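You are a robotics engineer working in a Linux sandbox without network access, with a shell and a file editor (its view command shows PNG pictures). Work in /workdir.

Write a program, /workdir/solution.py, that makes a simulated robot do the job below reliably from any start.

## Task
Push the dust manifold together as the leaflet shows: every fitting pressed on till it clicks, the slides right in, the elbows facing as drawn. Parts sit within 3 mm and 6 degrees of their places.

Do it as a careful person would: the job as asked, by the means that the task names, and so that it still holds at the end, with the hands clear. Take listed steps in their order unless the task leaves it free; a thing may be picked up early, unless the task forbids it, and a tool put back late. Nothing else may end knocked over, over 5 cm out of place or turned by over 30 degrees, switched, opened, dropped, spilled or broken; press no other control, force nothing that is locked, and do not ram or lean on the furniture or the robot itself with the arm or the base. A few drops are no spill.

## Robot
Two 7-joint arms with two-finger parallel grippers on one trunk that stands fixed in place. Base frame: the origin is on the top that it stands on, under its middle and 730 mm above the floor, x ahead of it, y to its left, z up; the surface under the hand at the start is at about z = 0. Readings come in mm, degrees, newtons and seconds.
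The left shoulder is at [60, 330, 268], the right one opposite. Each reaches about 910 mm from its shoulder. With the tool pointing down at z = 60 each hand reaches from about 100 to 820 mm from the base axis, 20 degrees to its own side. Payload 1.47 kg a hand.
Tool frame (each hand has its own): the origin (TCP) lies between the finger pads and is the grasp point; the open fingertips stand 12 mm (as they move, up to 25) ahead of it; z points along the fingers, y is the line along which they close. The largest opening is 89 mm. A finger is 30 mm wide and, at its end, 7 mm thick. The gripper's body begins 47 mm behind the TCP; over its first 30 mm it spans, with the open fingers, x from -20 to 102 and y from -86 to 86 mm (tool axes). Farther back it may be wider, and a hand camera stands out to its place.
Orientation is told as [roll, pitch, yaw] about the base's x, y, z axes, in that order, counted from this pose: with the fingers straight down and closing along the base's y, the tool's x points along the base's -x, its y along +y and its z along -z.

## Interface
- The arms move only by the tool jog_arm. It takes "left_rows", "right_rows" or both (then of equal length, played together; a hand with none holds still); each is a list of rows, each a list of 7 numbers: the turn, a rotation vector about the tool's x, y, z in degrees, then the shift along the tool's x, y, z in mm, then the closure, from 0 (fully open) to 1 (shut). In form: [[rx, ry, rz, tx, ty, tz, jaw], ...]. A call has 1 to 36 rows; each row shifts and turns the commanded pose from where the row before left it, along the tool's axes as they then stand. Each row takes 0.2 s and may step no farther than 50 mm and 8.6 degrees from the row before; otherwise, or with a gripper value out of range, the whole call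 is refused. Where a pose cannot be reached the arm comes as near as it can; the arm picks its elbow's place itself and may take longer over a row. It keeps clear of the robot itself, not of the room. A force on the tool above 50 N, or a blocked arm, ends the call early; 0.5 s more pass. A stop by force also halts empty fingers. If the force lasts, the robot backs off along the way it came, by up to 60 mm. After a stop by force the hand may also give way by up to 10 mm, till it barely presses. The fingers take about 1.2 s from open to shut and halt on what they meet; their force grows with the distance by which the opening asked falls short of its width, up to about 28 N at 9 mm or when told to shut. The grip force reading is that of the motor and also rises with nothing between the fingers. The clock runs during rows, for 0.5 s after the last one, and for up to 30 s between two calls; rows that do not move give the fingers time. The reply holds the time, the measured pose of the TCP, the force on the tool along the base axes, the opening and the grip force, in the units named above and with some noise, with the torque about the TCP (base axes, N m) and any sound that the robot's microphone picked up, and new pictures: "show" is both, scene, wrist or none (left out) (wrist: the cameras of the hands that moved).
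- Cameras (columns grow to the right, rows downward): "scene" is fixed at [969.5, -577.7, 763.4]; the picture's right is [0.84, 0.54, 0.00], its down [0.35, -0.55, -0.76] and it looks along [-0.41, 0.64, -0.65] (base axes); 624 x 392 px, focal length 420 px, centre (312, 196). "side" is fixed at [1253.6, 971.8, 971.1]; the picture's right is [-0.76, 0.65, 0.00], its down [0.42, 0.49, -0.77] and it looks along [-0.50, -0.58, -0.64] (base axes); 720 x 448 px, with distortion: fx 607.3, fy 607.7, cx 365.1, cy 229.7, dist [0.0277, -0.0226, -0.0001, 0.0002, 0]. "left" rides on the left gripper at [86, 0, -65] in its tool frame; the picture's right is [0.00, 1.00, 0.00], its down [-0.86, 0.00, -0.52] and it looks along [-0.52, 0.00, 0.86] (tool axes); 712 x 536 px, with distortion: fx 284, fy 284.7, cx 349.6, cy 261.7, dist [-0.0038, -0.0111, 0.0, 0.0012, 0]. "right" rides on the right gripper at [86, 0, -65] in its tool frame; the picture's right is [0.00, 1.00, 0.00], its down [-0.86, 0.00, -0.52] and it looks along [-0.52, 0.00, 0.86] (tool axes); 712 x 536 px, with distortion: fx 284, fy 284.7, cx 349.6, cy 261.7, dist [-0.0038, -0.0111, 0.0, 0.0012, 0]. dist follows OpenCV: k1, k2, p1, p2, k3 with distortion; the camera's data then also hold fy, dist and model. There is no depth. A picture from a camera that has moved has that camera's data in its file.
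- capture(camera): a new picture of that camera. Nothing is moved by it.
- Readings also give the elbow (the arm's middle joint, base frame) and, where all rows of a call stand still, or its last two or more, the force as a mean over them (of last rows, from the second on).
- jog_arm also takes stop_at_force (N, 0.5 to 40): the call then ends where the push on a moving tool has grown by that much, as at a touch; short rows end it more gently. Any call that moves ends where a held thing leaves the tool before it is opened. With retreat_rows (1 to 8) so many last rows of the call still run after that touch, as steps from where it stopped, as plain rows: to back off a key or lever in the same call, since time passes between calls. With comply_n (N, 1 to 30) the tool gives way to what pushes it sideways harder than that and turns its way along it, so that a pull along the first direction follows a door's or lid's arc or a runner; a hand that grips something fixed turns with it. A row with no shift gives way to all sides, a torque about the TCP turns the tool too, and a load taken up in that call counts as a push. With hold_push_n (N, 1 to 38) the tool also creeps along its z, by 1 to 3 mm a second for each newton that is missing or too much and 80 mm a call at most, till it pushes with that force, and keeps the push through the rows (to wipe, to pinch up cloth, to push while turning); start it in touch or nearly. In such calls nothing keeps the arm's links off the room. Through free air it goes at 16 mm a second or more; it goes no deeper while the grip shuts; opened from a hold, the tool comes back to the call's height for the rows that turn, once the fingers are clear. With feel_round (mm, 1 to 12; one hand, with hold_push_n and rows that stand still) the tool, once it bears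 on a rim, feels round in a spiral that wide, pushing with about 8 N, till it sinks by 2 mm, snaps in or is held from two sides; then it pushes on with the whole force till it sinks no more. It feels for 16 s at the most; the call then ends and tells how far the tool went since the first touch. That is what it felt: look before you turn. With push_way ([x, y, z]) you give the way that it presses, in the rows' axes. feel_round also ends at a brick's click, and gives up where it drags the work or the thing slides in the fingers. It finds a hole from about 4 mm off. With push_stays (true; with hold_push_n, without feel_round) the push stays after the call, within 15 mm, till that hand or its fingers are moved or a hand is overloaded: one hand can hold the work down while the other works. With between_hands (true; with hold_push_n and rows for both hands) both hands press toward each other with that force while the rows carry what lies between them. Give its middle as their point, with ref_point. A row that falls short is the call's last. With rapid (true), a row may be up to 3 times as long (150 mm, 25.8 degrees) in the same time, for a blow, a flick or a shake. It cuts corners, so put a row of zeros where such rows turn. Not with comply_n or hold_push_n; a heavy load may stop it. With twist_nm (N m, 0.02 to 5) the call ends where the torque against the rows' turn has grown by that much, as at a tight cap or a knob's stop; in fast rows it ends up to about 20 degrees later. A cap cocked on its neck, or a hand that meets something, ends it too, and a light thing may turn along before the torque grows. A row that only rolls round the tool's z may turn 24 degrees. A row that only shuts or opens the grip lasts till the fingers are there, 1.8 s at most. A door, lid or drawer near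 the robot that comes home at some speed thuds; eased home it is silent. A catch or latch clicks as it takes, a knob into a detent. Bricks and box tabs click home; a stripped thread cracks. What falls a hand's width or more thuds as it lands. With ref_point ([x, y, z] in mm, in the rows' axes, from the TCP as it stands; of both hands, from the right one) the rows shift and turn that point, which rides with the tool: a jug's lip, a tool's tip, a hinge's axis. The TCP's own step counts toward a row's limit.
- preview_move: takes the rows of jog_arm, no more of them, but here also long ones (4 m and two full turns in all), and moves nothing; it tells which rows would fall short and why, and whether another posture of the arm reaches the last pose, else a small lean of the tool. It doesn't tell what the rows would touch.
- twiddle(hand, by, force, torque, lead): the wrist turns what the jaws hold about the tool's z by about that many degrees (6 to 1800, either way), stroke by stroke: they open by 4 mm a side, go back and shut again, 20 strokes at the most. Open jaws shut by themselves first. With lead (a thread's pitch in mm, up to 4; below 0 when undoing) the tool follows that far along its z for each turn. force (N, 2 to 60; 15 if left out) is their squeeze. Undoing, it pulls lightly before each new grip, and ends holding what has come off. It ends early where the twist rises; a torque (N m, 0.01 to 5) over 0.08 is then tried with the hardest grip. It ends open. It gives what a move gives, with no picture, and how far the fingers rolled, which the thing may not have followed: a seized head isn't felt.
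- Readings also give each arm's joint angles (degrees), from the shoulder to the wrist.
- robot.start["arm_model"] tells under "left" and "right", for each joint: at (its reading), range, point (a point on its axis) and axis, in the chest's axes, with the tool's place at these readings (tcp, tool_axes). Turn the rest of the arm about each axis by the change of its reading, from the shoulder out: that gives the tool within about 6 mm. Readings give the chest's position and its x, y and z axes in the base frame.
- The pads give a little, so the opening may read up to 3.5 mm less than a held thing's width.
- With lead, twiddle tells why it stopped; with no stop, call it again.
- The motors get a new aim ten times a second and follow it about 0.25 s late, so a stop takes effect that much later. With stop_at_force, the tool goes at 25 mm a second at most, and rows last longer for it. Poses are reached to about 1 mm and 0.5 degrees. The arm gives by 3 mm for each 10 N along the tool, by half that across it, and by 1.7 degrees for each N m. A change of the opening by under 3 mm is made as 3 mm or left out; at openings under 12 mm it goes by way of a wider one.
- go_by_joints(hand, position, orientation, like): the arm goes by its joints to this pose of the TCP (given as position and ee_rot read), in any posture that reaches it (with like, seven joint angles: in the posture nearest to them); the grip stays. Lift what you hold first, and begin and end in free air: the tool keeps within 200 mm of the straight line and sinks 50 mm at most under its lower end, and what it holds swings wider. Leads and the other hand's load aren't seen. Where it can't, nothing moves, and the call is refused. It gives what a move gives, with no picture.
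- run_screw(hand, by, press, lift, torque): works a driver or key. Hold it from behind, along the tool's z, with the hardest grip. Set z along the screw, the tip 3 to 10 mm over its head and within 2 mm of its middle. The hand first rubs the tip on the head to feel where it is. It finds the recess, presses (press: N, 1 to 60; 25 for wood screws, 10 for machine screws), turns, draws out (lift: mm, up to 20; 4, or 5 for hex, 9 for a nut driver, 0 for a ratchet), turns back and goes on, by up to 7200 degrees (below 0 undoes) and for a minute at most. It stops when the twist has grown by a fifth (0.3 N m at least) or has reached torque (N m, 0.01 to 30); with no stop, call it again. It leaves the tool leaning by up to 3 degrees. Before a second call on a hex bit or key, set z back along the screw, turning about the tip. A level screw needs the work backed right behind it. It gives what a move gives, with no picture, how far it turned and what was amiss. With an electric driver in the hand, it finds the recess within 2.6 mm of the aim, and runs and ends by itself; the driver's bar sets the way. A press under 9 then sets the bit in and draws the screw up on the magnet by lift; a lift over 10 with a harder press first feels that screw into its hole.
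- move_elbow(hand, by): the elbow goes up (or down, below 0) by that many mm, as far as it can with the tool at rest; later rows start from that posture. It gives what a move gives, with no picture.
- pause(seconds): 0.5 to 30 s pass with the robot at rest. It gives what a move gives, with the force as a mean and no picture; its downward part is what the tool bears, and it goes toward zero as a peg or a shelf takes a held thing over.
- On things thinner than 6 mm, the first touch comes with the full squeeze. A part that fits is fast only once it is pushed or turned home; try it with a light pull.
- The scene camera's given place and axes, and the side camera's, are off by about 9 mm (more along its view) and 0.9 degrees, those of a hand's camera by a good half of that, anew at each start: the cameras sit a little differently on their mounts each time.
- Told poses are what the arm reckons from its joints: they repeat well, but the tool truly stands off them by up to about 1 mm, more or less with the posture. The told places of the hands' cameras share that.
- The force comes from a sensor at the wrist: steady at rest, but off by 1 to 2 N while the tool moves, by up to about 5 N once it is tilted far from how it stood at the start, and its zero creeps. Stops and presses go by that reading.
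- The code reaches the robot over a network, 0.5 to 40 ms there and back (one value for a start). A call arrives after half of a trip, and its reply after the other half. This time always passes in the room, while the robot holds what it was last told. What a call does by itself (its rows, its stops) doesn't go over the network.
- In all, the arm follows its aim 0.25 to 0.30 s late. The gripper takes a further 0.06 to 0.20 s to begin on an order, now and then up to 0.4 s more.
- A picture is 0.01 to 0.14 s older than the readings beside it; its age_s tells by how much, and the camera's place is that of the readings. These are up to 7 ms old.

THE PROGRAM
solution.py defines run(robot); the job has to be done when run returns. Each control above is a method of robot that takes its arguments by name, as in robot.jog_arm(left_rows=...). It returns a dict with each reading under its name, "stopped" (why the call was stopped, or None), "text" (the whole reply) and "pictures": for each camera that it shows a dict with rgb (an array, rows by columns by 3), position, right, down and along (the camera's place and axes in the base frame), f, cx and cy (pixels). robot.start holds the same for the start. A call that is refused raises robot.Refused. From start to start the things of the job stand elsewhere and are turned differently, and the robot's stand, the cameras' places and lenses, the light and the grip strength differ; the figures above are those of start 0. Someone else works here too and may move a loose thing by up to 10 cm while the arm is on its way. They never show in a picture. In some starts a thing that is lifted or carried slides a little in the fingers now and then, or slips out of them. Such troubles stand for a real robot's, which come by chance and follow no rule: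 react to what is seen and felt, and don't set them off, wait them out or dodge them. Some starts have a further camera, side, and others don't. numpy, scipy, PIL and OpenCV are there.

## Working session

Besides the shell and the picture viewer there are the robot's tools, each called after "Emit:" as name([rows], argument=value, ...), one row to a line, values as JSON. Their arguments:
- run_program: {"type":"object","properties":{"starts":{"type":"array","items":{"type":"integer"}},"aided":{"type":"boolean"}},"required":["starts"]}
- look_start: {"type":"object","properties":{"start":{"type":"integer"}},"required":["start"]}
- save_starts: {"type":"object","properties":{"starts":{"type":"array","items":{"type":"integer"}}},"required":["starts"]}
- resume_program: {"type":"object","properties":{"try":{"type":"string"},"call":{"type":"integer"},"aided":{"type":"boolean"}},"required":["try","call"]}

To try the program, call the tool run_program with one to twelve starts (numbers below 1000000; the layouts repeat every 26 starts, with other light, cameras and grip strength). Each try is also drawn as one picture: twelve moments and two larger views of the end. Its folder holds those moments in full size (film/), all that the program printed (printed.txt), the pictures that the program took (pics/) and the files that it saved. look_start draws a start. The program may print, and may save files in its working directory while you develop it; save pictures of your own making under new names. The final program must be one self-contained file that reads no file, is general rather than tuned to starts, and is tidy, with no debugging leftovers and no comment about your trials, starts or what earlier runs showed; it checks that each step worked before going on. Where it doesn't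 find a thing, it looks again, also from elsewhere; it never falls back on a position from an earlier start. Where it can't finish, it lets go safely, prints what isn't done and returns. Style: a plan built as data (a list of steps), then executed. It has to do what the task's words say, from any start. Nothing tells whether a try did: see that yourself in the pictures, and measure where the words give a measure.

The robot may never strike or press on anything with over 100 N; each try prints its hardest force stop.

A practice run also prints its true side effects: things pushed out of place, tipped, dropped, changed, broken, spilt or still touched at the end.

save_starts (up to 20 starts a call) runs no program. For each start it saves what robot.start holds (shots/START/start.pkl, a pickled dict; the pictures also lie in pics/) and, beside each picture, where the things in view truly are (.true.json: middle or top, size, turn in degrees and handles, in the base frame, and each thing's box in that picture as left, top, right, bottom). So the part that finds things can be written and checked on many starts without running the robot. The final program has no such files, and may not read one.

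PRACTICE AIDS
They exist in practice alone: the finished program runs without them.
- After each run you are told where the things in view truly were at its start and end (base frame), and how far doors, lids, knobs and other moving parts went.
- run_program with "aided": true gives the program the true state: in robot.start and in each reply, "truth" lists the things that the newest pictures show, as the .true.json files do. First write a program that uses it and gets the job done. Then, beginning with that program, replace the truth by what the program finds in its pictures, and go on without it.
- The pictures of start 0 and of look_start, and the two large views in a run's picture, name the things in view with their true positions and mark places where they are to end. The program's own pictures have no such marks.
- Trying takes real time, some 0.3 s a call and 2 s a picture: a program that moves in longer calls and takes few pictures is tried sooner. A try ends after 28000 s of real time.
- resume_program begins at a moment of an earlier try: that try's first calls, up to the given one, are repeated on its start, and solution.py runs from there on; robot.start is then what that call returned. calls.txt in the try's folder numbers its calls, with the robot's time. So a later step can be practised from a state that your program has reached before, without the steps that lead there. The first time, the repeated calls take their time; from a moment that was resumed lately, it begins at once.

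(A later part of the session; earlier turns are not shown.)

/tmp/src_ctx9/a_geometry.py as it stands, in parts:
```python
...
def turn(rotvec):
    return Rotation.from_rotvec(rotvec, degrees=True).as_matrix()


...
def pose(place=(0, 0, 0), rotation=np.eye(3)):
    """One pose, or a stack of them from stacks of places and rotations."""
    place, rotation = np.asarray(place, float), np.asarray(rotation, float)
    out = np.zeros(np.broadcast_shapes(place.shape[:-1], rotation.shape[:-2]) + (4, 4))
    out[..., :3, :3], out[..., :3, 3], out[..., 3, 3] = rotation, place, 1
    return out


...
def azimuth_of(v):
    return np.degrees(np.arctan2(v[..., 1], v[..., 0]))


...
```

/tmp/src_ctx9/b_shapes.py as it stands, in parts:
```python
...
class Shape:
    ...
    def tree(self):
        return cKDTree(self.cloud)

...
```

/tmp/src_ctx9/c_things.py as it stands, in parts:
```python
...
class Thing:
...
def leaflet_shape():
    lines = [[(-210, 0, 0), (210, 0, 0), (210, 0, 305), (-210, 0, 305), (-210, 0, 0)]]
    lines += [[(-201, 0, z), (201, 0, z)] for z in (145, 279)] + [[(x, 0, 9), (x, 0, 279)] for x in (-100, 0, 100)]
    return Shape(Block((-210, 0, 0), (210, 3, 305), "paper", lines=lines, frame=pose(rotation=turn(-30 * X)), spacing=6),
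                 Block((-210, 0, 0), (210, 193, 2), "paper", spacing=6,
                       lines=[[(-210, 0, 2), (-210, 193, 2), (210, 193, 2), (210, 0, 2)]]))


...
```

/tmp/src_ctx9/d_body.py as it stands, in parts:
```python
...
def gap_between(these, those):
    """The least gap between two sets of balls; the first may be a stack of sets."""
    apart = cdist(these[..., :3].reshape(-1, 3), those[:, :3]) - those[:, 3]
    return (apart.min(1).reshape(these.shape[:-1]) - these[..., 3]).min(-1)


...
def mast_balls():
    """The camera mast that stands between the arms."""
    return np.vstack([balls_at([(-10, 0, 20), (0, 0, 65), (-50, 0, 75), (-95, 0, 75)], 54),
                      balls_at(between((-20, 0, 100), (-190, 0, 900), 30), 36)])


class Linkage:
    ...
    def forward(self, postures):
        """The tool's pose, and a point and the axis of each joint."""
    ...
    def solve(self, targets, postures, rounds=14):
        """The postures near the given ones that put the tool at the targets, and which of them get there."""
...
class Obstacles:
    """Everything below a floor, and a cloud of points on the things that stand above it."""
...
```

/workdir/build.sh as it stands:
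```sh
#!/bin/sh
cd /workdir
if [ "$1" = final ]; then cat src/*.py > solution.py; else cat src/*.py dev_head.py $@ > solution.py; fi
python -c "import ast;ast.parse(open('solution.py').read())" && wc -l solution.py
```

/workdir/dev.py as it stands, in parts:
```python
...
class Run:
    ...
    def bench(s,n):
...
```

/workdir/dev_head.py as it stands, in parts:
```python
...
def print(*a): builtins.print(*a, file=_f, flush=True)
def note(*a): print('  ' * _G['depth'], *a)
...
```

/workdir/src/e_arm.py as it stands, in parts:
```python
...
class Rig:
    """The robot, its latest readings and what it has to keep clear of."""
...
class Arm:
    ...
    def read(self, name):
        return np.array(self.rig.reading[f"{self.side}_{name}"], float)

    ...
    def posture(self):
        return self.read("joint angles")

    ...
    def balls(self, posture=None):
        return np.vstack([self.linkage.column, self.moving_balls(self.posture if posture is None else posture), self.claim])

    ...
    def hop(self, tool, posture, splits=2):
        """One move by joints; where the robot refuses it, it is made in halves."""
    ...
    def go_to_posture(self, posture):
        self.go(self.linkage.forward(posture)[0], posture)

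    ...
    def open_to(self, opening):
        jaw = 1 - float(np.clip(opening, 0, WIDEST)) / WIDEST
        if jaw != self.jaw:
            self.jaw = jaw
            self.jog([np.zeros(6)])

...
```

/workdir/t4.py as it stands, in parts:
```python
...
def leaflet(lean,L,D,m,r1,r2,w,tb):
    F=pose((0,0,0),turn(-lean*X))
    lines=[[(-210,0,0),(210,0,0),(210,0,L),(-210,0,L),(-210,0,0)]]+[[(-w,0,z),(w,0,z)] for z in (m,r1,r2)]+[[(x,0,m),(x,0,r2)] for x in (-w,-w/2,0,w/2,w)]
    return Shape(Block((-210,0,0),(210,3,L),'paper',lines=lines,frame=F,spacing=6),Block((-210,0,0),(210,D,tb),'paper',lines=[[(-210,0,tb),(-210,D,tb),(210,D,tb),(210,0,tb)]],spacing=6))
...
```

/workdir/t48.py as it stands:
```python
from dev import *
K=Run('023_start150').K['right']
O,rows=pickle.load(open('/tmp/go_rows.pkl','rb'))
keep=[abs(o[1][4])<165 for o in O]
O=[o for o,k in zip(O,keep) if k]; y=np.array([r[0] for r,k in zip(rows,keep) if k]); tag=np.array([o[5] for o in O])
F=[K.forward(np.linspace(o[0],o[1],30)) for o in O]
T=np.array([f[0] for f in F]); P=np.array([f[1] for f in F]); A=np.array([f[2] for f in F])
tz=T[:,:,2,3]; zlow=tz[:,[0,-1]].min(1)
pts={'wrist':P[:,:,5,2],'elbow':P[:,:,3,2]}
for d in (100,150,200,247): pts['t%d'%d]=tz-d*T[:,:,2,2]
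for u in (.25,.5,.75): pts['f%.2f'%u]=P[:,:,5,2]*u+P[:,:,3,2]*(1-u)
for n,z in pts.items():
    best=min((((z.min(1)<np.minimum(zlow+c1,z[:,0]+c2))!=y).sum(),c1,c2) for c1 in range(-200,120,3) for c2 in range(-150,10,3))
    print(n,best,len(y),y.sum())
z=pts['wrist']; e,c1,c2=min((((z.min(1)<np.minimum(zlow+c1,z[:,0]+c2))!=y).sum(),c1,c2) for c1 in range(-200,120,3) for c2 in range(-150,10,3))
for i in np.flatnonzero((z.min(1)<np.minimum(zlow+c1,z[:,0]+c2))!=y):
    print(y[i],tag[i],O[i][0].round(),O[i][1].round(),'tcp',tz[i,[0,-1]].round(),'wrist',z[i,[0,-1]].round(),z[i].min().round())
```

Emit:
run_program(starts=[156,157,158,159], aided=true)

```text
start 156: the program ran to its end; ended at 1300 s after 875 calls; force stops 0; side effects: none; picture: runs/028_start156/film.png
truly, at the start (base frame, mm): dust manifold chamber middle [445.0, 135.0, 39.0], turned 87.0 degrees; red gate slide middle [613.0, -107.0, 20.0], turned 85.0 degrees; yellow gate slide middle [625.0, -267.0, 20.0], turned -118.0 degrees; blue gate slide middle [602.0, -178.0, 20.0], turned 81.0 degrees; red blast gate middle [451.0, -187.0, 31.0], turned -87.0 degrees; large riser pipe middle [501.0, 430.0, 31.0], turned 79.0 degrees; large pipe elbow middle [531.0, 501.0, 41.0], turned 88.0 degrees; yellow blast gate middle [387.0, -314.0, 27.0], turned -142.0 degrees; medium riser pipe middle [405.0, 423.0, 27.0], turned -123.0 degrees; medium pipe elbow middle [634.0, 259.0, 17.0], turned -49.0 degrees; blue blast gate middle [505.0, -288.0, 31.0], turned 129.0 degrees; small riser pipe middle [401.0, 568.0, 23.0], turned -6.0 degrees; small pipe elbow middle [644.0, 550.0, 23.0], turned -103.0 degrees; green blanking cap middle [372.0, -219.0, 19.0], turned 112.0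 degrees; vacuum hose adaptor middle [511.0, -93.0, 31.0], turned 148.0 degrees; pipe fitting board middle [529.0, 447.0, 11.0], turned 88.0 degrees
truly, at the end (base frame, mm): dust manifold chamber middle [445.0, 136.0, 39.0], turned 87.0 degrees; red gate slide middle [495.0, 33.0, 93.0], turned 87.0 degrees; yellow gate slide middle [500.0, 138.0, 93.0], turned 87.0 degrees; blue gate slide middle [505.0, 238.0, 93.0], turned 87.0 degrees; red blast gate middle [482.0, 34.0, 85.0], turned 87.0 degrees; large riser pipe middle [482.0, 34.0, 134.0], turned -129.0 degrees; large pipe elbow middle [481.0, 28.0, 195.0], turned 87.0 degrees; yellow blast gate middle [487.0, 139.0, 85.0], turned 87.0 degrees; medium riser pipe middle [487.0, 139.0, 127.0], turned -96.0 degrees; medium pipe elbow middle [493.0, 138.0, 176.0], turned 87.0 degrees; blue blast gate middle [492.0, 238.0, 85.0], turned 87.0 degrees; small riser pipe middle [492.0, 238.0, 119.0], turned 116.0 degrees; small pipe elbow middle [492.0, 244.0, 157.0], turned 85.0 degrees; green blanking cap middle [390.0, 88.0, 73.0], turned 53.0 degrees; vacuum hose adaptor middle [396.0, 198.0, 96.0], turned -62.0 degrees

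start 157: the program ran to its end; ended at 1360 s after 910 calls; force stops 0; side effects: none; picture: runs/028_start157/film.png
truly, at the start (base frame, mm): dust manifold chamber middle [479.0, 283.0, 39.0], turned 85.0 degrees; red gate slide middle [649.0, 60.0, 20.0], turned 90.0 degrees; yellow gate slide middle [643.0, -129.0, 20.0], turned -45.0 degrees; blue gate slide middle [646.0, -28.0, 20.0], turned -102.0 degrees; red blast gate middle [566.0, 17.0, 31.0], turned 178.0 degrees; large riser pipe middle [658.0, 490.0, 30.0], turned 172.0 degrees; large pipe elbow middle [584.0, 786.0, 20.0], turned -144.0 degrees; yellow blast gate middle [440.0, 77.0, 31.0], turned -120.0 degrees; medium riser pipe middle [447.0, 572.0, 27.0], turned -66.0 degrees; medium pipe elbow middle [596.0, 525.0, 37.0], turned 90.0 degrees; blue blast gate middle [490.0, -142.0, 31.0], turned -11.0 degrees; small riser pipe middle [416.0, 714.0, 21.0], turned 154.0 degrees; small pipe elbow middle [744.0, 600.0, 14.0], turned 29.0 degrees; green blanking cap middle [424.0, -15.0, 19.0], turned -25.0 degrees; vacuum hose adaptor middle [467.0, -226.0, 23.0], turned 151.0 degrees; blast gate board middle [550.0, -25.0, 5.0], turned 90.0 degrees
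truly, at the end (base frame, mm): dust manifold chamber middle [479.0, 283.0, 39.0], turned 85.0 degrees; red gate slide middle [525.0, 179.0, 93.0], turned 85.0 degrees; yellow gate slide middle [534.0, 283.0, 93.0], turned 85.0 degrees; blue gate slide middle [543.0, 383.0, 93.0], turned 85.0 degrees; red blast gate middle [512.0, 180.0, 85.0], turned 85.0 degrees; large riser pipe middle [512.0, 180.0, 134.0], turned -65.0 degrees; large pipe elbow middle [512.0, 174.0, 195.0], turned 84.0 degrees; yellow blast gate middle [521.0, 285.0, 85.0], turned 85.0 degrees; medium riser pipe middle [521.0, 285.0, 127.0], turned -80.0 degrees; medium pipe elbow middle [527.0, 284.0, 176.0], turned 85.0 degrees; blue blast gate middle [530.0, 384.0, 85.0], turned 86.0 degrees; small riser pipe middle [530.0, 384.0, 119.0], turned 126.0 degrees; small pipe elbow middle [530.0, 390.0, 157.0], turned 84.0 degrees; green blanking cap middle [423.0, 238.0, 73.0], turned 78.0 degrees; vacuum hose adaptor middle [432.0, 348.0, 96.0], turned -43.0 degrees

start 158: the program ran to its end; ended at 1319 s after 912 calls; force stops 0; side effects: none; picture: runs/028_start158/film.png
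truly, at the start (base frame, mm): dust manifold chamber middle [392.0, -125.0, 39.0], turned 91.0 degrees; red gate slide middle [559.0, -337.0, 20.0], turned 122.0 degrees; yellow gate slide middle [557.0, -504.0, 20.0], turned 91.0 degrees; blue gate slide middle [606.0, -415.0, 20.0], turned -123.0 degrees; red blast gate middle [455.0, -422.0, 31.0], turned 91.0 degrees; large riser pipe middle [438.0, 218.0, 31.0], turned 118.0 degrees; large pipe elbow middle [372.0, 341.0, 20.0], turned -99.0 degrees; yellow blast gate middle [453.0, -337.0, 31.0], turned 91.0 degrees; medium riser pipe middle [291.0, 304.0, 24.0], turned 114.0 degrees; medium pipe elbow middle [431.0, 112.0, 27.0], turned 76.0 degrees; blue blast gate middle [483.0, -498.0, 31.0], turned 59.0 degrees; small riser pipe middle [639.0, 220.0, 15.0], turned 19.0 degrees; small pipe elbow middle [466.0, 343.0, 14.0], turned -169.0 degrees; green blanking cap middle [358.0, -400.0, 19.0], turned 57.0 degrees; vacuum hose adaptor middle [337.0, -482.0, 31.0], turned 85.0 degrees; pipe fitting board middle [448.0, 192.0, 11.0], turned 89.0 degrees
truly, at the end (base frame, mm): dust manifold chamber middle [391.0, -126.0, 39.0], turned 91.0 degrees; red gate slide middle [448.0, -225.0, 93.0], turned 90.0 degrees; yellow gate slide middle [446.0, -120.0, 93.0], turned 91.0 degrees; blue gate slide middle [446.0, -20.0, 93.0], turned 90.0 degrees; red blast gate middle [435.0, -225.0, 85.0], turned 91.0 degrees; large riser pipe middle [435.0, -225.0, 134.0], turned -73.0 degrees; large pipe elbow middle [435.0, -231.0, 195.0], turned 91.0 degrees; yellow blast gate middle [433.0, -120.0, 85.0], turned 91.0 degrees; medium riser pipe middle [433.0, -120.0, 127.0], turned 17.0 degrees; medium pipe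 elbow middle [439.0, -120.0, 176.0], turned 90.0 degrees; blue blast gate middle [432.0, -20.0, 85.0], turned 90.0 degrees; small riser pipe middle [432.0, -20.0, 119.0], turned 150.0 degrees; small pipe elbow middle [432.0, -14.0, 157.0], turned 90.0 degrees; green blanking cap middle [340.0, -176.0, 73.0], turned 74.0 degrees; vacuum hose adaptor middle [339.0, -66.0, 97.0], turned 106.0 degrees

start 159: the program ran to its end; ended at 1604 s after 1144 calls; force stops 0; side effects: none; picture: runs/028_start159/film.png
truly, at the start (base frame, mm): dust manifold chamber middle [423.0, -30.0, 39.0], turned 90.0 degrees; red gate slide middle [613.0, -275.0, 20.0], turned -84.0 degrees; yellow gate slide middle [575.0, -416.0, 20.0], turned 28.0 degrees; blue gate slide middle [543.0, -343.0, 20.0], turned 86.0 degrees; red blast gate middle [446.0, -337.0, 31.0], turned 86.0 degrees; large riser pipe middle [426.0, 260.0, 30.0], turned -160.0 degrees; large pipe elbow middle [382.0, 338.0, 29.0], turned -49.0 degrees; yellow blast gate middle [452.0, -252.0, 31.0], turned 86.0 degrees; medium riser pipe middle [332.0, 194.0, 26.0], turned 158.0 degrees; medium pipe elbow middle [497.0, 220.0, 26.0], turned 79.0 degrees; blue blast gate middle [455.0, -457.0, 31.0], turned -50.0 degrees; small riser pipe middle [351.0, 294.0, 23.0], turned 140.0 degrees; small pipe elbow middle [538.0, 411.0, 23.0], turned 176.0 degrees; green blanking cap middle [306.0, -269.0, 19.0], turned -84.0 degrees; vacuum hose adaptor middle [338.0, -428.0, 32.0], turned -62.0 degrees; pipe fitting board middle [448.0, 308.0, 11.0], turned 93.0 degrees
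truly, at the end (base frame, mm): dust manifold chamber middle [423.0, -30.0, 39.0], turned 90.0 degrees; red gate slide middle [478.0, -130.0, 93.0], turned 90.0 degrees; yellow gate slide middle [478.0, -25.0, 93.0], turned 90.0 degrees; blue gate slide middle [478.0, 75.0, 93.0], turned 90.0 degrees; red blast gate middle [465.0, -130.0, 85.0], turned 90.0 degrees; large riser pipe middle [465.0, -130.0, 134.0], turned -120.0 degrees; large pipe elbow middle [465.0, -136.0, 195.0], turned 90.0 degrees; yellow blast gate middle [465.0, -25.0, 85.0], turned 90.0 degrees; medium riser pipe middle [465.0, -25.0, 127.0], turned -105.0 degrees; medium pipe elbow middle [471.0, -25.0, 176.0], turned 91.0 degrees; blue blast gate middle [465.0, 75.0, 85.0], turned 90.0 degrees; small riser pipe middle [465.0, 75.0, 119.0], turned 105.0 degrees; small pipe elbow middle [465.0, 81.0, 157.0], turned 90.0 degrees; green blanking cap middle [371.0, -80.0, 73.0], turned -7.0 degrees; vacuum hose adaptor middle [370.0, 30.0, 96.0], turned -176.0 degrees
```

```bash
cd /workdir && ./ov.sh 028 && grep -c REFUSED runs/028*/log.txt && grep -c " go_ " runs/028*/log.txt
```

```text
== 028_start156
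  901 small elbow | 5.2 l32/14 l32/33 r28/53 r28/21 ; press_home
  1040 medium elbow | 3.5 l39/1 l39/53 r35/38 r35/15 ; 1076 HALT sighting the medium elbow is not where it was ; 4.3 l39/16 l39/58 r35/65 r35/15
  1273 The manifold is complete. | 
  1274 real 1292 cpu 195 calls 866 pics 157 | 
== 028_start157
  424 blue slide | 2.1 l14/1 l14/0 ; 455 HALT seat the left arm fell short: stopped (left hand): the held thing left the  ; NONE ; make_room ; 4.0 l14/0 l14/0
  584 yellow slide | 2.0 l14/0 l14/0 ; 614 HALT check_grasp the yellow slide slipped out of the fingers ; 4.6 l14/0 l14/0
  1015 small elbow | 7.3 l32/16 l32/36 r28/74 r28/47 ; 1046 LEAN
  1186 large elbow | 4.8 l47/27 l47/30 r43/61 r43/15 ; press_home
  1318 The manifold is complete. | 
  1319 real 1277 cpu 162 calls 902 pics 161 | 
== 028_start158
  135 cap | 3.8 l42/29 l42/30 ; 159 HALT sighting the cap is not where it was ; 3.9 r42/28 r42/30
  1064 medium elbow | 4.0 l39/2 l39/67 r35/50 r35/21 ; press_home
  1188 large elbow | 5.8 r47/13 r47/60 l47/61 l47/15
  1303 The manifold is complete. | 
  1304 real 1259 cpu 154 calls 905 pics 161 | 
== 028_start159
  521 yellow slide | 2.5 r14/15 r14/15 ; 760 HALT slide_in the yellow slide does not go into its slot ; 2.7 l14/15 l14/15
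  970 small riser | 4.0 r32/9 r32/74 l25/32 l25/0
  1141 large riser | 3.1 l40/34 l40/60 ; 1173 LEAN
  1221 small elbow | 3.8 l32/3 l32/37 r28/73 r28/0
  1315 medium elbow | 3.9 l39/1 l39/60 r35/45 r35/0 ; press_home
  1433 large elbow | 4.6 r47/20 r47/81 l43/74 l43/0 ; press_home
  1617 The manifold is complete. | 
  1618 real 1575 cpu 225 calls 1136 pics 193 | 
runs/028_start156/log.txt:9
runs/028_start157/log.txt:8
runs/028_start158/log.txt:7
runs/028_start159/log.txt:8
runs/028_start156/log.txt:213
runs/028_start157/log.txt:229
runs/028_start158/log.txt:255
runs/028_start159/log.txt:248
```

```bash
cd /workdir && grep -h -B1 -A2 REFUSED runs/028_start15[67]/log.txt | sed 's/go_by_joints go_by_joints was refused: it found no way there; nothing moved//; s/F \[[^]]*\]//' | cut -c1-120 | head -90; sed -n 1038,1052p runs/028_start157/log.txt | cut -c1-250;  sed -n 1165,1180p runs/028_start159/log.txt | cut -c1-250
```

```text
   > seat 
     REFUSED  [ 21.  33.  13.  91.  59.   8. -42.]
     . #302 498s go_ l [653.3, -155.8, 181.7]  w 14.0  dq 1 
     . #303 500s go_ l [720.9, -38.7, 244.3]  w 14.0  dq 1 
     REFUSED  [ -3.  16.  23. 110. 150. -29.  38.]
     REFUSED  [  8.  24.  19. 100. 104. -11.  -2.]
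     . #304 501s go_ l [740.5, 81.6, 252.9]  w 14.0  dq 1 
     . #305 503s go_ l [709.7, 143.0, 226.1]  w 14.0  dq 3 
     REFUSED  [ -3.  16.  23. 110. 150. -29.  38.]
     . #306 504s go_ l [650.0, 207.6, 192.2]  w 14.0  dq 2 
     . #307 505s go_ l [565.3, 235.7, 164.1]  w 14.0  dq 1 
--
   > seat 
     REFUSED  [ 52.   9.   4. 110. -65. 102. 125.]
     . #551 805s go_ l [464.1, 305.8, 181.6]  w 31.9  dq 1 
     . #552 807s go_ l [478.2, 124.1, 338.6]  w 31.9  dq 5 
--
   > seat 
     REFUSED  [ 15.  25.   8.  98. -59.   8.  37.]
     . #656 964s go_ r [666.0, -126.3, 253.9]  w 28.8  dq 3 
     REFUSED  [ 15.  25.   8.  98. -59.   8.  37.]
     . #657 966s go_ r [705.5, -74.5, 275.3]  w 28.8  dq 1 
     . #658 967s go_ r [722.1, -28.0, 279.3]  w 28.8  dq 1 
--
   > seat 
     REFUSED  [ 45.  28.   7.  76. -16.  68.  59.]
     REFUSED  [ 37.  19.   5. 103. -40.  16.   9.]
     . #778 1172s go_ r [522.8, 145.0, 288.9]  w 34.4  dq 5 
     . #779 1173s go_ r [575.8, 141.7, 287.0]  w 34.4  dq 0 
--
   > seat 
     REFUSED  [ -2.  24.  -5. 109.  95.  -8.  65.]
     . #631 933s go_ l [559.8, 570.3, 142.7]  w 32.0  dq 1 
     . #632 934s go_ l [677.7, 518.4, 179.9]  w 32.0  dq 1 
     REFUSED  [ 24.  30. -26.  98.  52.  35.  77.]
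     . #633 935s go_ l [748.1, 393.3, 192.1]  w 32.0  dq 2 
     . #634 937s go_ l [736.0, 276.4, 172.5]  w 32.0  dq 1 
--
   > seat 
     REFUSED  [ 59.  39.  -7.  40.  31.  36. -52.]
     . #737 1108s go_ r [592.0, 159.6, 267.3]  w 28.8  dq 3 
     REFUSED  [ 59.  39.  -7.  40.  31.  36. -52.]
     . #738 1109s go_ r [571.2, 269.9, 403.9]  w 28.8  dq 2 
     . #739 1111s go_ r [477.7, 355.6, 576.8]  w 28.8  dq 3 
--
   > seat 
     REFUSED  [ 29.  25.  -6.  98. -33.   9. -49.]
     . #855 1280s go_ r [682.7, -35.7, 249.7]  w 41.6  dq 1 
     . #856 1281s go_ r [722.4, -15.6, 274.7]  w 41.6  dq 2 
--
     > call_helper 
       REFUSED  [ 64. -12.  -7.  99. -40. 164. 166.]
       . #859 1301s go_ l [325.3, 238.1, 560.0]  w 57.6  dq 3 
       REFUSED  [ 64. -12.  -7.  99. -40. 164. 166.]
       . #860 1303s go_ l [259.1, 267.0, 526.4]  w 57.6  dq 3 
       REFUSED  [ 64. -12.  -7.  99. -40. 164. 166.]
       . #861 1306s go_ l [436.9, 389.0, 229.4]  w 57.6  dq 0 
       < call_helper  angle 66 cpu 11
     . #717 1072s jog l [744.9, 575.3, 37.2] F [0.8, -0.4, 0.3] w 42.9 stop=6  
     . #718 1074s jog l [744.9, 575.4, 37.2] F [0.9, -0.6, 0.4] w 31.7   
     . #719 1075s jog l [744.5, 575.3, 41.2] F [0.9, -0.5, 0.2] w 31.7   
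     . #720 1078s jog l [744.9, 575.1, 107.3] F [0.9, -0.5, 0.2] w 31.7   
     > check_grasp
       . #721 PIC 130 left
       < check_grasp 0.63 [ 1.2 -0.2 -0. ] [ 0.  -0.9  0. ] err [ 0.3 -0.3  0.7] tilt 105.2/106 yaw 29.5/30.0 
   > hand_over 
     . #722 1081s go_ l [570.3, -4.5, 145.5] F [0.7, -0.8, 0.1] w 31.7  dq 0  the left upper arm leant on something, up to 29 N
     > check_grasp
       . #723 PIC 131 left
       < check_grasp 0.52 0.52 [ 0.1  0.5 -0.5] [ 0.  -0.1 -0.1] err [-0.1  0.1 -0.2] tilt 82.4/83 yaw 132.3/133.0 
     . #724 1083s jog r [369.0, -164.4, 788.4] F [0.1, 0.0, 0.3] w 39.2   
     . #725 1088s go_ r [524.9, -100.1, 185.8] F [-0.1, 0.0, 0.2] w 39.2  dq 2 
     . #726 1089s go_ r [525.1, -100.4, 145.3] F [0.1, -0.5, 0.2] w 39.2  dq 2 
     . #825 1139s jog l [429.5, 246.1, 43.1] F [0.4, -0.1, 0.3] w 38.5   
     . #826 1140s jog l [429.3, 246.5, 47.0] F [0.5, -0.4, -0.5] w 38.5   
     . #827 1143s jog l [429.1, 245.9, 112.6] F [0.4, -0.4, -0.6] w 38.5   
     > check_grasp
       . #828 PIC 142 left
       < check_grasp 0.55 0.55 [ 0.1  0.8 -0.2] [ 0.5  0.6 -0. ] err [-0.8  0.2 -1. ] tilt 93.9/93 yaw 100.0/-161.0 
   > seat 
     . #829 1144s go_ l [417.6, 248.9, 147.0] F [0.6, -0.3, -0.8] w 38.5  dq 0 
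     . #830 1150s go_ l [454.0, -139.5, 298.1] F [0.5, -0.3, 0.2] w 38.5  dq 3  the left upper arm leant on something, up to 20 N
     . #831 1151s go_ l [454.8, -139.1, 218.0] F [0.2, -0.3, 0.1] w 38.5  dq 1 
     . #832 1154s jog l [454.3, -139.1, 173.6] F [0.1, -0.2, 0.0] w 38.5 stop=5  
     > call_helper 
       . #833 1157s go_ r [520.4, -222.9, 250.9] F [-0.2, 1.3, 0.4] w 42.9  dq 0 
       < call_helper  angle 66 
     > press_on 
       > check_grasp 
```

```bash
cd /workdir && export OMP_NUM_THREADS=1 OPENBLAS_NUM_THREADS=1 && cat > t51.py <<'P'
from dev import *
for d,n0,n1 in (('028_start157',130,131),('028_start159',142,143)):
    R=Run(d); b=R.bench(n0); K=R.K['left']; O=Obstacles([b.leaflet])
    q0,q1=(np.array(R.pics[n]['reading']['left_joint angles']) for n in (n0,n1))
    print(d,q0,q1,'leaflet',b.leaflet.pose[:3,3],azimuth_of(b.leaflet.pose[:3,0]),[(t['centre'],t['yaw']) for p in R.pics.values() for t in p['truth'] or [] if 'leaf' in t['name']][::25], b.leaflet.middle)
    if d.endswith('159'):
        T=K.forward(q1)[0]; T[:3,3]=(454,-139.5,298); q1=K.solve(T[None],q1[None],30)[0][0]
    for u in np.linspace(0,1,11):
        qq=q0+(q1-q0)*u; L=K.balls(qq)[1]; dd,i=O.tree.query(L[:,:3]); k=np.argsort(dd-L[:,3])[:3]; print('%.1f'%u,qq[:4].round(),[(int(x),round(float(dd[x]-L[x,3]))) for x in k],O.tree.data[i[k[0]]].round(),'mast %.0f'%gap_between(L,mast_balls()))
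P
python t51.py; grep -n "def leaflet_shape" -A22 src/c_things.py
```

```text
028_start157 [-27.5  48.   12.3  72.6 -15.5  44.7 -72.4] [  7.3  25.3  19.7 106.9  39.8  40.6  30.4] leaflet [350.1  313.08   0.75] 88.91397885837898 [([254.0, 314.0, 133.0], 89.0), ([261.0, 312.0, 133.0], 90.0)] [253.62 314.91 132.44]
0.0 [-28.  48.  12.  73.] [(1, 8), (2, 19), (0, 46)] [196. 277. 264.] mast 210
0.1 [-24.  46.  13.  76.] [(1, 12), (2, 23), (11, 50)] [195. 271. 264.] mast 206
0.2 [-21.  43.  14.  79.] [(1, 17), (2, 28), (11, 53)] [195. 265. 264.] mast 203
0.3 [-17.  41.  15.  83.] [(1, 23), (2, 34), (10, 56)] [195. 265. 264.] mast 199
0.4 [-14.  39.  15.  86.] [(1, 28), (2, 39), (10, 57)] [195. 259. 264.] mast 196
0.5 [-10.  37.  16.  90.] [(1, 34), (2, 45), (10, 59)] [195. 253. 264.] mast 193
0.6 [-7. 34. 17. 93.] [(1, 41), (2, 51), (10, 61)] [195. 253. 264.] mast 190
0.7 [-3. 32. 17. 97.] [(1, 47), (2, 58), (10, 63)] [195. 247. 264.] mast 188
0.8 [  0.  30.  18. 100.] [(1, 54), (2, 65), (10, 66)] [195. 247. 264.] mast 185
0.9 [  4.  28.  19. 103.] [(1, 60), (10, 68), (2, 72)] [195. 247. 264.] mast 184
1.0 [  7.  25.  20. 107.] [(1, 67), (10, 70), (2, 80)] [195. 241. 264.] mast 181
028_start159 [ 15.3   7.9  12.1 129.3 -29.6  67.7 144.7] [ 56.6  52.9  23.2  64.6 -68.3 104.8 -51.5] leaflet [258.68 -15.59   0.75] 91.35847185345906 [([163.0, -18.0, 133.0], 91.0), ([163.0, -18.0, 133.0], 91.0)] [162.21 -17.88 132.44]
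0.0 [ 15.   8.  12. 129.] [(0, 36), (1, 37), (2, 75)] [101. 191. 262.] mast 172
0.1 [ 20.  12.  13. 122.] [(1, 38), (0, 41), (2, 73)] [100. 188. 264.] mast 171
0.2 [ 24.  16.  14. 114.] [(1, 38), (0, 47), (2, 70)] [100. 188. 264.] mast 170
0.3 [ 28.  20.  15. 107.] [(1, 39), (0, 53), (2, 67)] [100. 188. 264.] mast 168
0.4 [33. 24. 16. 99.] [(1, 40), (0, 59), (2, 63)] [100. 188. 264.] mast 167
0.5 [37. 28. 17. 92.] [(1, 41), (2, 59), (0, 66)] [100. 188. 264.] mast 164
0.6 [42. 32. 19. 85.] [(1, 42), (2, 55), (0, 72)] [100. 188. 264.] mast 159
0.7 [46. 36. 20. 77.] [(1, 44), (2, 51), (10, 73)] [100. 188. 264.] mast 154
0.8 [50. 40. 21. 70.] [(1, 45), (2, 48), (10, 68)] [100. 188. 264.] mast 148
0.9 [55. 44. 22. 62.] [(2, 45), (1, 48), (11, 62)] [100. 188. 264.] mast 143
1.0 [59. 48. 23. 55.] [(2, 43), (1, 51), (11, 52)] [100. 188. 264.] mast 132
94:def leaflet_shape():
95-    lines = [[(-210, 0, 0), (210, 0, 0), (210, 0, 305), (-210, 0, 305), (-210, 0, 0)]]
96-    lines += [[(-201, 0, z), (201, 0, z)] for z in (145, 279)] + [[(x, 0, 9), (x, 0, 279)] for x in (-100, 0, 100)]
97-    return Shape(Block((-210, 0, 0), (210, 3, 305), "paper", lines=lines, frame=pose(rotation=turn(-30 * X)), spacing=6),
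98-                 Block((-210, 0, 0), (210, 193, 2), "paper", spacing=6,
99-                       lines=[[(-210, 0, 2), (-210, 193, 2), (210, 193, 2), (210, 0, 2)]]))
100-
101-
102-def board_shape():
103-    return Shape(Block((-125, -155, 0), (125, 155, 9), ("any", "any", "grey"), lines=[outline(125, 155, 9)]))
104-
105-
106-def pegs_shape():
107-    return Shape(*(Tube([(0, 9, None), (r, 9, "any"), (r, 22, "peg"), (0, 22, None)], (x, y, 0))
108-                   for x, y, r in ((60, 0, 14.5), (-60, -40, 10.5), (60, -100, 7))))
109-
110-
111-def cap_shape():
112-    return Shape(Tube([(0, STUB, "green"), *socket(17.5, "green"), (20.85, 20, "green"), (0, 20, None)]))
113-
114-
115-def adaptor_shape():
116-    return Shape(Tube([*socket(22, "dark"), (25.35, SOCKET, "dark"), (22, 18.6, "dark"), (17.3, 43.3, "dark"),
```

```bash
cd /workdir && export OMP_NUM_THREADS=1 OPENBLAS_NUM_THREADS=1 && cat > t52.py <<'P'
exec(open('t48.py').read().split("for n,z in")[0])
D=np.array([abs(o[2]-o[0]) for o in O]); t=np.array([o[3] for o in O]); L=np.linalg.norm(np.diff(T[:,:,:3,3],axis=1),axis=2).sum(1)
m=~y
for lo,hi in zip((0,20,30,40,60,80,100,130,160,200),(20,30,40,60,80,100,130,160,200,400)):
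    k=m&(D.max(1)>=lo)&(D.max(1)<hi); print(lo,hi,k.sum(),np.percentile(t[k],[0,10,50,90,100]).round(1),np.percentile((t[k]-.5)/D.max(1)[k]*100,[0,10,50,90,100]).round(2))
best=min((np.std((t-np.maximum(D.max(1)/a,L/b))[m]),a,b) for a in range(30,90,2) for b in range(100,900,20)); print(best)
r=t-np.maximum(D.max(1)/best[1],L/best[2]); print(np.percentile(r[m],[0,5,50,95,99,100]).round(2))
w=pts['wrist']; v=w[:,0]+np.minimum(0,tz[:,-1]-tz[:,0])-w.min(1)
for i in np.flatnonzero(m&(r>np.median(r[m])+.5)): print('%.1f %.1f v %.0f'%(t[i],r[i],v[i]),O[i][0].round(),O[i][1].round(),L[i].round())
P
python t52.py | cut -c1-200 | head -50
```

```text
0 20 11 [1.1 1.1 1.2 2.  2. ] [3.41 3.45 4.11 8.77 9.59]
20 30 42 [1.1 1.2 1.4 2.1 2.2] [2.34 2.79 3.27 5.86 7.28]
30 40 50 [1.3 1.4 1.6 2.2 2.5] [2.47 2.57 2.94 4.86 5.76]
40 60 188 [1.5 1.6 1.9 2.6 2.9] [2.2  2.39 2.64 4.26 4.74]
60 80 175 [1.9 2.  2.2 2.9 3.5] [2.15 2.26 2.45 3.51 3.83]
80 100 77 [2.3 2.3 2.5 3.3 3.5] [2.13 2.19 2.3  3.19 3.36]
100 130 69 [2.6 2.8 3.  3.5 4. ] [2.03 2.11 2.2  2.5  3.06]
130 160 35 [3.2 3.3 3.5 4.4 4.6] [2.07 2.11 2.15 2.63 2.75]
160 200 24 [3.9 3.9 4.2 4.6 4.9] [2.05 2.06 2.1  2.15 2.67]
200 400 19 [4.7 4.8 5.6 6.2 7. ] [1.99 2.02 2.05 2.42 2.52]
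(np.float64(0.32791083077494737), 54, 760)
[0.55 0.75 0.9  1.68 1.8  2.05]
2.4 1.6 v -31 [ 18. -10.   1.  42.   1. 100. -98.] [ 17.   7.   2.  80.  29.  58. -56.] 415.0
2.9 1.6 v 39 [ 10. -10.  -4.  42.  -3. 100. -69.] [ 32. -20.   3.  65.  46.  33. -34.] 348.0
2.7 1.7 v 40 [ -3. -10.   1.  43.   1. 100.  60.] [-35.   7.  14.  76. -35.  45. 100.] 434.0
2.4 1.7 v -59 [-24. -10.  -0.  42.  -0. 100. 150.] [-20.   9. -16.  81.  25.  63. 154.] 441.0
3.4 1.9 v 57 [ -3. -10.  -0.  43.  -0. 100. 150.] [ -3. -20.  -1.  70.  54.  20.  85.] 283.0
2.7 1.6 v 37 [  9. -10.   1.  43.   1. 100. 147.] [  3.   9.   1.  82. -48.  40. 160.] 444.0
3.1 1.7 v -9 [  6. -10.  -4.  42.  -3. 100. -94.] [  2.   9.  14.  85. -41.  48. -18.] 462.0
2.8 1.7 v 28 [ -3. -11.  -1.  43.  -1.  99. -88.] [   5.    9.   -5.   82.  -62.   57. -123.] 413.0
2.5 1.6 v 11 [ -16.  -10.   -1.   42.    0.  100. -150.] [ -21.    9.   -5.   82.  -48.   50. -134.] 449.0
2.5 1.6 v -15 [  -7.  -10.   -4.   43.   -3.  100. -131.] [ -10.   -9.   -6.   89.  -35.   64. -113.] 311.0
3.1 1.6 v 26 [-11. -10.  -1.  42.  -1. 100.  21.] [-27.   9.  -5.  79.  62.  63. -62.] 399.0
3.2 1.7 v -10 [-23. -10.  -2.  42.  -1. 100. -48.] [-49.  -7.  -5.  85. -27.  61.  33.] 411.0
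2.9 1.8 v 55 [-15. -10.  -0.  42.  -0. 100.  21.] [ 13. -20.  15.  69. -57.  56.  -5.] 250.0
2.5 1.6 v 36 [  -2.  -10.   -1.   42.   -1.  100. -150.] [  14.  -20.  -11.   63.  -47.   49. -160.] 200.0
2.8 1.7 v 50 [ 10. -10.   1.  42.  -0. 100.  -5.] [-13. -20. -10.  68. -62.  60.  20.] 428.0
3.3 1.7 v 48 [  1. -10.   0.  43.  -0.  99. -53.] [  17.  -20.   10.   67.   62.   49. -142.] 361.0
2.4 1.6 v 51 [  -4.  -10.   -0.   43.   -0.  100. -150.] [   3.    7.  -20.   65.   44.   58. -152.] 303.0
3.0 1.6 v 45 [ -11.   -9.   -1.   40.   -0.  101. -150.] [  -2.  -20.    5.   66.  -26.   22. -160.] 280.0
3.5 1.6 v 52 [ -2. -10.   0.  43.   0.  99. 134.] [ 11. -20.  -5.  69.  46.  28.  31.] 253.0
2.5 1.6 v -16 [  15.   -9.    1.   41.    1.  101. -114.] [  13.    9.    5.   83.  -34.   50. -150.] 450.0
3.0 1.6 v 50 [  12.  -10.    2.   42.    1.  100. -147.] [  12.  -20.  -16.   67.   45.   26. -112.] 309.0
2.5 1.6 v 57 [-28. -10.   0.  42.   1. 100. -28.] [-51.   7.  -4.  71.  50.  52.   9.] 393.0
3.1 1.7 v 0 [  7.   8.  -3.  86. -38.  22. -98.] [  14.  -10.    0.   42.    0.  100. -150.] 442.0
2.6 1.7 v -137 [ -22.  -20.  -11.   65.  -33.   49. -144.] [ 20. -10.   0.  42.   0. 100. -97.] 480.0
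2.7 1.7 v 0 [-58.  -7.  -7.  85. -32.  61.  49.] [ -1. -10.   0.  42.   0. 100.  61.] 664.0
2.6 1.6 v 0 [-32.   7.  11.  76. -34.  44.  99.] [ 13. -10.   0.  42.   0. 100. 149.] 516.0
2.2 1.7 v 0 [  4. -11.   5.  43.   4.  99. 148.] [-24. -10.   0.  42.   0. 100. 150.] 229.0
2.3 1.6 v 0 [-19.   9. -17.  81.  26.  63. 154.] [ -3. -10.   0.  42.   0. 100. 150.] 496.0
2.6 1.6 v 0 [  2.   9.  14.  85. -40.  48. -19.] [-19. -10.   0.  42.   0. 100. -39.] 528.0
2.5 1.7 v 0 [  -3.    7.   -4.   87.   39.   56. -111.] [ -6. -10.   0.  42.   0. 100. -88.] 452.0
2.9 1.6 v 0 [   5.    9.   -4.   82.  -62.   57. -123.] [ 11. -10.   0.  42.   0. 100. -55.] 445.0
2.5 1.9 v 0 [ -28.  -10.   -1.   42.   -1.  100. -119.] [   8.  -10.    0.   42.    0.  100. -150.] 231.0
2.5 1.7 v 0 [ -15.    9.   11.   84.  -28.   59. -160.] [ -21.  -10.    0.   42.    0.  100. -115.] 469.0
3.0 1.6 v 0 [-6.  7. -7. 87. 25. 25.  6.] [ -6. -10.   0.  42.   0. 100.   1.] 443.0
2.7 1.7 v 0 [-37.  15.  57.  70. -48.  45. -36.] [ -6. -10.   0.  42.   0. 100.   1.] 387.0
2.7 1.7 v 0 [-33.  13.  51.  71. -45.  43. -37.] [ -6. -10.   0.  42.   0. 100.   1.] 386.0
2.9 1.6 v -126 [ 48. -20. -16.  69. -60.  50. -32.] [-23. -10.   0.  42.   0. 100.  25.] 265.0
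2.9 1.7 v 0 [ 19. -10.   0.  43.  -0. 100.   5.] [-29. -10.   0.  42.   0. 100.  68.] 296.0
```

```bash
cd /workdir && cat > x4.py <<'P'

def run(robot):
    rig=Rig(robot); a,o=rig.arms
    first=any(t['name'].startswith('dust') and t['centre'][1]>200 for t in robot.start['truth'])
    if first: L,q0,q1=pose((350.1,313.08,.75),turn(88.9*Z)),[-27.5,48,12.3,72.6,-15.5,44.7,-72.4],[7.3,25.3,19.7,106.9,39.8,40.6,30.4]
    else: L,q0,q1=pose((258.68,-15.59,.75),turn(91.36*Z)),[15.3,7.9,12.1,129.3,-29.6,67.7,144.7],[59,48,23,55,-68.3,104.8,-51.5]
    q0,q1=np.array(q0),np.array(q1)
    rig.obstacles=Obstacles([Thing('leaflet',leaflet_shape(),L)],floor=60)
    o.go_to_posture(np.array([0,-10,0,42,0,100,o.posture[6]]))
    a.open_to(30)
    a.go_to_posture(q0)
    def go(q):
        a.hop(a.linkage.forward(q)[0],q); note(a.posture,rig.reading['left_elbow'])
    note('small hops')
    for u in np.linspace(0,1,7)[1:]: go(q0+(q1-q0)*u)
    note('back'); go(q0)
    note('direct'); go(q1)
    robot.capture(camera='scene')
    note('back'); go(q0); robot.capture(camera='scene')
P
./build.sh x4.py
```

```text
2587 solution.py
```

Emit:
run_program(starts=[157,159], aided=true)

```text
start 157: the program ran to its end; ended at 28 s after 14 calls; force stops 0; side effects: none; picture: runs/029_start157/film.png
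truly, at the start (base frame, mm): dust manifold chamber middle [479.0, 283.0, 39.0], turned 85.0 degrees; red gate slide middle [649.0, 60.0, 20.0], turned 90.0 degrees; yellow gate slide middle [643.0, -129.0, 20.0], turned -45.0 degrees; blue gate slide middle [646.0, -28.0, 20.0], turned -102.0 degrees; red blast gate middle [566.0, 17.0, 31.0], turned 178.0 degrees; large riser pipe middle [658.0, 490.0, 30.0], turned 172.0 degrees; large pipe elbow middle [584.0, 786.0, 20.0], turned -144.0 degrees; yellow blast gate middle [440.0, 77.0, 31.0], turned -120.0 degrees; medium riser pipe middle [447.0, 572.0, 27.0], turned -66.0 degrees; medium pipe elbow middle [596.0, 525.0, 37.0], turned 90.0 degrees; blue blast gate middle [490.0, -142.0, 31.0], turned -11.0 degrees; small riser pipe middle [416.0, 714.0, 21.0], turned 154.0 degrees; small pipe elbow middle [744.0, 600.0, 14.0], turned 29.0 degrees; green blanking cap middle [424.0, -15.0, 19.0], turned -25.0 degrees; vacuum hose adaptor middle [467.0, -226.0, 23.0], turned 151.0 degrees; blast gate board middle [550.0, -25.0, 5.0], turned 90.0 degrees
truly, at the end (base frame, mm): dust manifold chamber middle [479.0, 283.0, 39.0], turned 85.0 degrees; red gate slide middle [649.0, 60.0, 20.0], turned 90.0 degrees; yellow gate slide middle [643.0, -129.0, 20.0], turned -45.0 degrees; blue gate slide middle [646.0, -28.0, 20.0], turned -102.0 degrees; red blast gate middle [566.0, 17.0, 31.0], turned 178.0 degrees; large riser pipe middle [658.0, 490.0, 30.0], turned 172.0 degrees; large pipe elbow middle [584.0, 786.0, 20.0], turned -144.0 degrees; yellow blast gate middle [440.0, 77.0, 31.0], turned -120.0 degrees; medium riser pipe middle [447.0, 572.0, 27.0], turned -66.0 degrees; medium pipe elbow middle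 [596.0, 525.0, 37.0], turned 90.0 degrees; blue blast gate middle [490.0, -142.0, 31.0], turned -11.0 degrees; small riser pipe middle [416.0, 714.0, 21.0], turned 154.0 degrees; small pipe elbow middle [744.0, 600.0, 14.0], turned 29.0 degrees; green blanking cap middle [424.0, -15.0, 19.0], turned -25.0 degrees; vacuum hose adaptor middle [467.0, -226.0, 23.0], turned 151.0 degrees; pipe fitting board middle [550.0, 585.0, 11.0], turned 90.0 degrees

start 159: the program ran to its end; ended at 33 s after 14 calls; force stops 0; side effects: none; picture: runs/029_start159/film.png
truly, at the start (base frame, mm): dust manifold chamber middle [423.0, -30.0, 39.0], turned 90.0 degrees; red gate slide middle [613.0, -275.0, 20.0], turned -84.0 degrees; yellow gate slide middle [575.0, -416.0, 20.0], turned 28.0 degrees; blue gate slide middle [543.0, -343.0, 20.0], turned 86.0 degrees; red blast gate middle [446.0, -337.0, 31.0], turned 86.0 degrees; large riser pipe middle [426.0, 260.0, 30.0], turned -160.0 degrees; large pipe elbow middle [382.0, 338.0, 29.0], turned -49.0 degrees; yellow blast gate middle [452.0, -252.0, 31.0], turned 86.0 degrees; medium riser pipe middle [332.0, 194.0, 26.0], turned 158.0 degrees; medium pipe elbow middle [497.0, 220.0, 26.0], turned 79.0 degrees; blue blast gate middle [455.0, -457.0, 31.0], turned -50.0 degrees; small riser pipe middle [351.0, 294.0, 23.0], turned 140.0 degrees; small pipe elbow middle [538.0, 411.0, 23.0], turned 176.0 degrees; green blanking cap middle [306.0, -269.0, 19.0], turned -84.0 degrees; vacuum hose adaptor middle [338.0, -428.0, 32.0], turned -62.0 degrees; pipe fitting board middle [448.0, 308.0, 11.0], turned 93.0 degrees
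truly, at the end (base frame, mm): dust manifold chamber middle [423.0, -30.0, 39.0], turned 90.0 degrees; red gate slide middle [613.0, -275.0, 20.0], turned -84.0 degrees; yellow gate slide middle [575.0, -416.0, 20.0], turned 28.0 degrees; blue gate slide middle [543.0, -343.0, 20.0], turned 86.0 degrees; red blast gate middle [446.0, -337.0, 31.0], turned 86.0 degrees; large riser pipe middle [426.0, 260.0, 30.0], turned -160.0 degrees; large pipe elbow middle [382.0, 338.0, 29.0], turned -49.0 degrees; yellow blast gate middle [452.0, -252.0, 31.0], turned 86.0 degrees; medium riser pipe middle [332.0, 194.0, 26.0], turned 158.0 degrees; medium pipe elbow middle [497.0, 220.0, 26.0], turned 79.0 degrees; blue blast gate middle [455.0, -457.0, 31.0], turned -50.0 degrees; small riser pipe middle [351.0, 294.0, 23.0], turned 140.0 degrees; small pipe elbow middle [538.0, 411.0, 23.0], turned 176.0 degrees; green blanking cap middle [306.0, -269.0, 19.0], turned -84.0 degrees; vacuum hose adaptor middle [338.0, -428.0, 32.0], turned -62.0 degrees; pipe fitting board middle [448.0, 308.0, 11.0], turned 93.0 degrees
```

```bash
cd /workdir && cat runs/029_start157/log.txt runs/029_start159/log.txt | cut -c1-200; grep -n -A3 -B3 "go_by" runs/028_start157/calls.txt | sed -n '/^72[0-9]/p' | head; 
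```

```text
 . #1 2s go_ r [408.6, -331.9, 790.5] F [-0.3, -0.3, -0.2] w 88.8  dq 1 
 . #2 4s jog l [382.2, 514.5, 355.8] F [0.0, 0.0, 0.1] w 30.1   
 . #3 9s go_ l [745.1, 574.8, 106.9] F [0.1, -0.2, -0.1] w 30.1  dq 0 
 small hops
 . #4 10s go_ l [753.5, 462.0, 110.6] F [0.0, 0.0, -0.2] w 30.1  dq 1 
 [-22.4  44.1  14.6  79.   -7.6  43.4 -54.4] [286.9, 409.0, 443.1]
 . #5 11s go_ l [745.4, 352.4, 116.6] F [0.0, 0.1, 0.0] w 30.1  dq 0 
 [-16.3  40.3  15.2  84.3   2.9  43.1 -38.3] [282.9, 380.9, 458.9]
 . #6 13s go_ l [721.8, 249.8, 123.6] F [0.2, 0.3, -0.2] w 30.1  dq 1 
 [-11.2  36.8  17.3  89.9  11.2  42.4 -20.7] [275.1, 357.0, 473.0]
 . #7 14s go_ l [682.7, 153.4, 131.4] F [0.0, 0.2, -0.3] w 30.1  dq 0 
 [-4.6 32.8 17.5 95.6 21.3 41.7 -3.9] [261.1, 330.1, 487.0]
 . #8 16s go_ l [632.0, 69.0, 138.8] F [0.1, 0.0, 0.3] w 30.1  dq 1 
 [  0.4  29.2  19.7 101.3  29.6  40.9  13.8] [246.2, 311.0, 500.0]
 . #9 17s go_ l [570.2, -4.2, 145.1] F [0.1, 0.0, 0.2] w 30.1  dq 0 
 [  7.1  25.3  19.9 106.9  39.6  40.6  30.5] [225.8, 291.2, 511.9]
 back
 . #10 20s go_ l [745.1, 575.1, 106.8] F [0.3, -0.1, -0.1] w 30.1  dq 1 
 [-26.7  47.8  11.1  72.8 -14.4  44.3 -73. ] [288.9, 434.2, 427.0]
 direct
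 . #11 24s go_ l [570.8, -4.0, 145.1] F [0.2, 0.1, -0.1] w 30.1  dq 1 
 [  7.9  25.3  19.  106.6  39.7  40.9  30.6] [225.9, 289.9, 511.9]
 back
 . #12 28s go_ l [745.2, 574.6, 107.6] F [0.3, -0.3, -0.3] w 30.1  dq 1 
 [-26.5  47.8  10.9  72.6 -14.2  44.5 -73.1] [290.1, 433.1, 427.1]
 . #1 2s go_ r [410.6, -330.2, 788.8] F [0.9, -0.2, -0.1] w 88.9  dq 1 
 . #2 4s jog l [373.5, 272.9, 326.2] F [0.1, 0.0, 0.2] w 29.6   
 . #3 10s go_ l [429.0, 245.7, 112.3] F [0.4, 0.2, 0.2] w 29.6  dq 4 
 small hops
 . #4 12s go_ l [473.2, 176.7, 140.6] F [0.2, 0.3, 0.0] w 29.6  dq 1 
 [ 23.4  14.8  13.1 116.5 -35.8  74.1 111.8] [168.9, 269.9, 538.0]
 . #5 13s go_ l [501.5, 100.4, 169.0] F [0.2, -0.2, 0.2] w 29.6  dq 2 
 [ 27.7  21.6  18.2 104.4 -43.   80.5  79.6] [189.0, 244.1, 522.1]
 . #6 15s go_ l [513.5, 20.9, 198.7] F [0.1, 0.1, -0.4] w 29.6  dq 1 
 [ 36.4  28.3  18.6  91.8 -49.2  86.6  46.5] [197.2, 208.1, 502.1]
 . #7 16s go_ l [508.0, -54.4, 228.4] F [0.5, -0.2, 0.3] w 29.6  dq 0 
 [ 44.7  34.7  19.1  79.8 -55.5  92.5  13.8] [195.1, 172.0, 481.0]
 . #8 17s go_ l [488.8, -120.3, 255.1] F [0.2, 0.5, 0.4] w 29.6  dq 0 
 [ 51.7  41.3  21.3  67.4 -61.8  98.6 -19. ] [188.1, 137.9, 456.0]
 . #9 19s go_ l [459.1, -172.7, 279.2] F [0.2, 0.1, -0.1] w 29.6  dq 1 
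 [ 59.3  47.5  22.   55.5 -67.4 104.2 -51.6] [170.1, 105.9, 430.0]
 back
 . #10 23s go_ l [429.3, 245.8, 112.2] F [0.8, 0.1, -0.3] w 29.6  dq 2 
 [ 17.5   7.9   9.9 129.4 -29.6  67.4 144.6] [144.1, 294.0, 550.9]
 direct
 . #11 28s go_ l [459.1, -173.2, 279.7] F [-0.1, 0.1, 0.5] w 29.6  dq 0 
 [ 59.1  48.2  23.   54.6 -68.4 105.  -51.6] [171.1, 104.0, 427.1]
 back
 . #12 33s go_ l [428.4, 245.8, 112.5] F [0.6, 0.2, -0.2] w 29.6  dq 3 
 [ 18.2   7.8   9.  129.3 -29.   67.5 144.4] [144.2, 294.0, 551.0]
720-720 1077.5 s jog_arm
721-721 1077.5 s capture
722:722 1081.3 s go_by_joints
723-723 1081.4 s capture
724-724 1082.7 s jog_arm
725:725 1088.4 s go_by_joints
726:726 1089.3 s go_by_joints
727-727 1089.3 s capture
728-728 1091.5 s jog_arm
729-729 1093.5 s jog_arm
```

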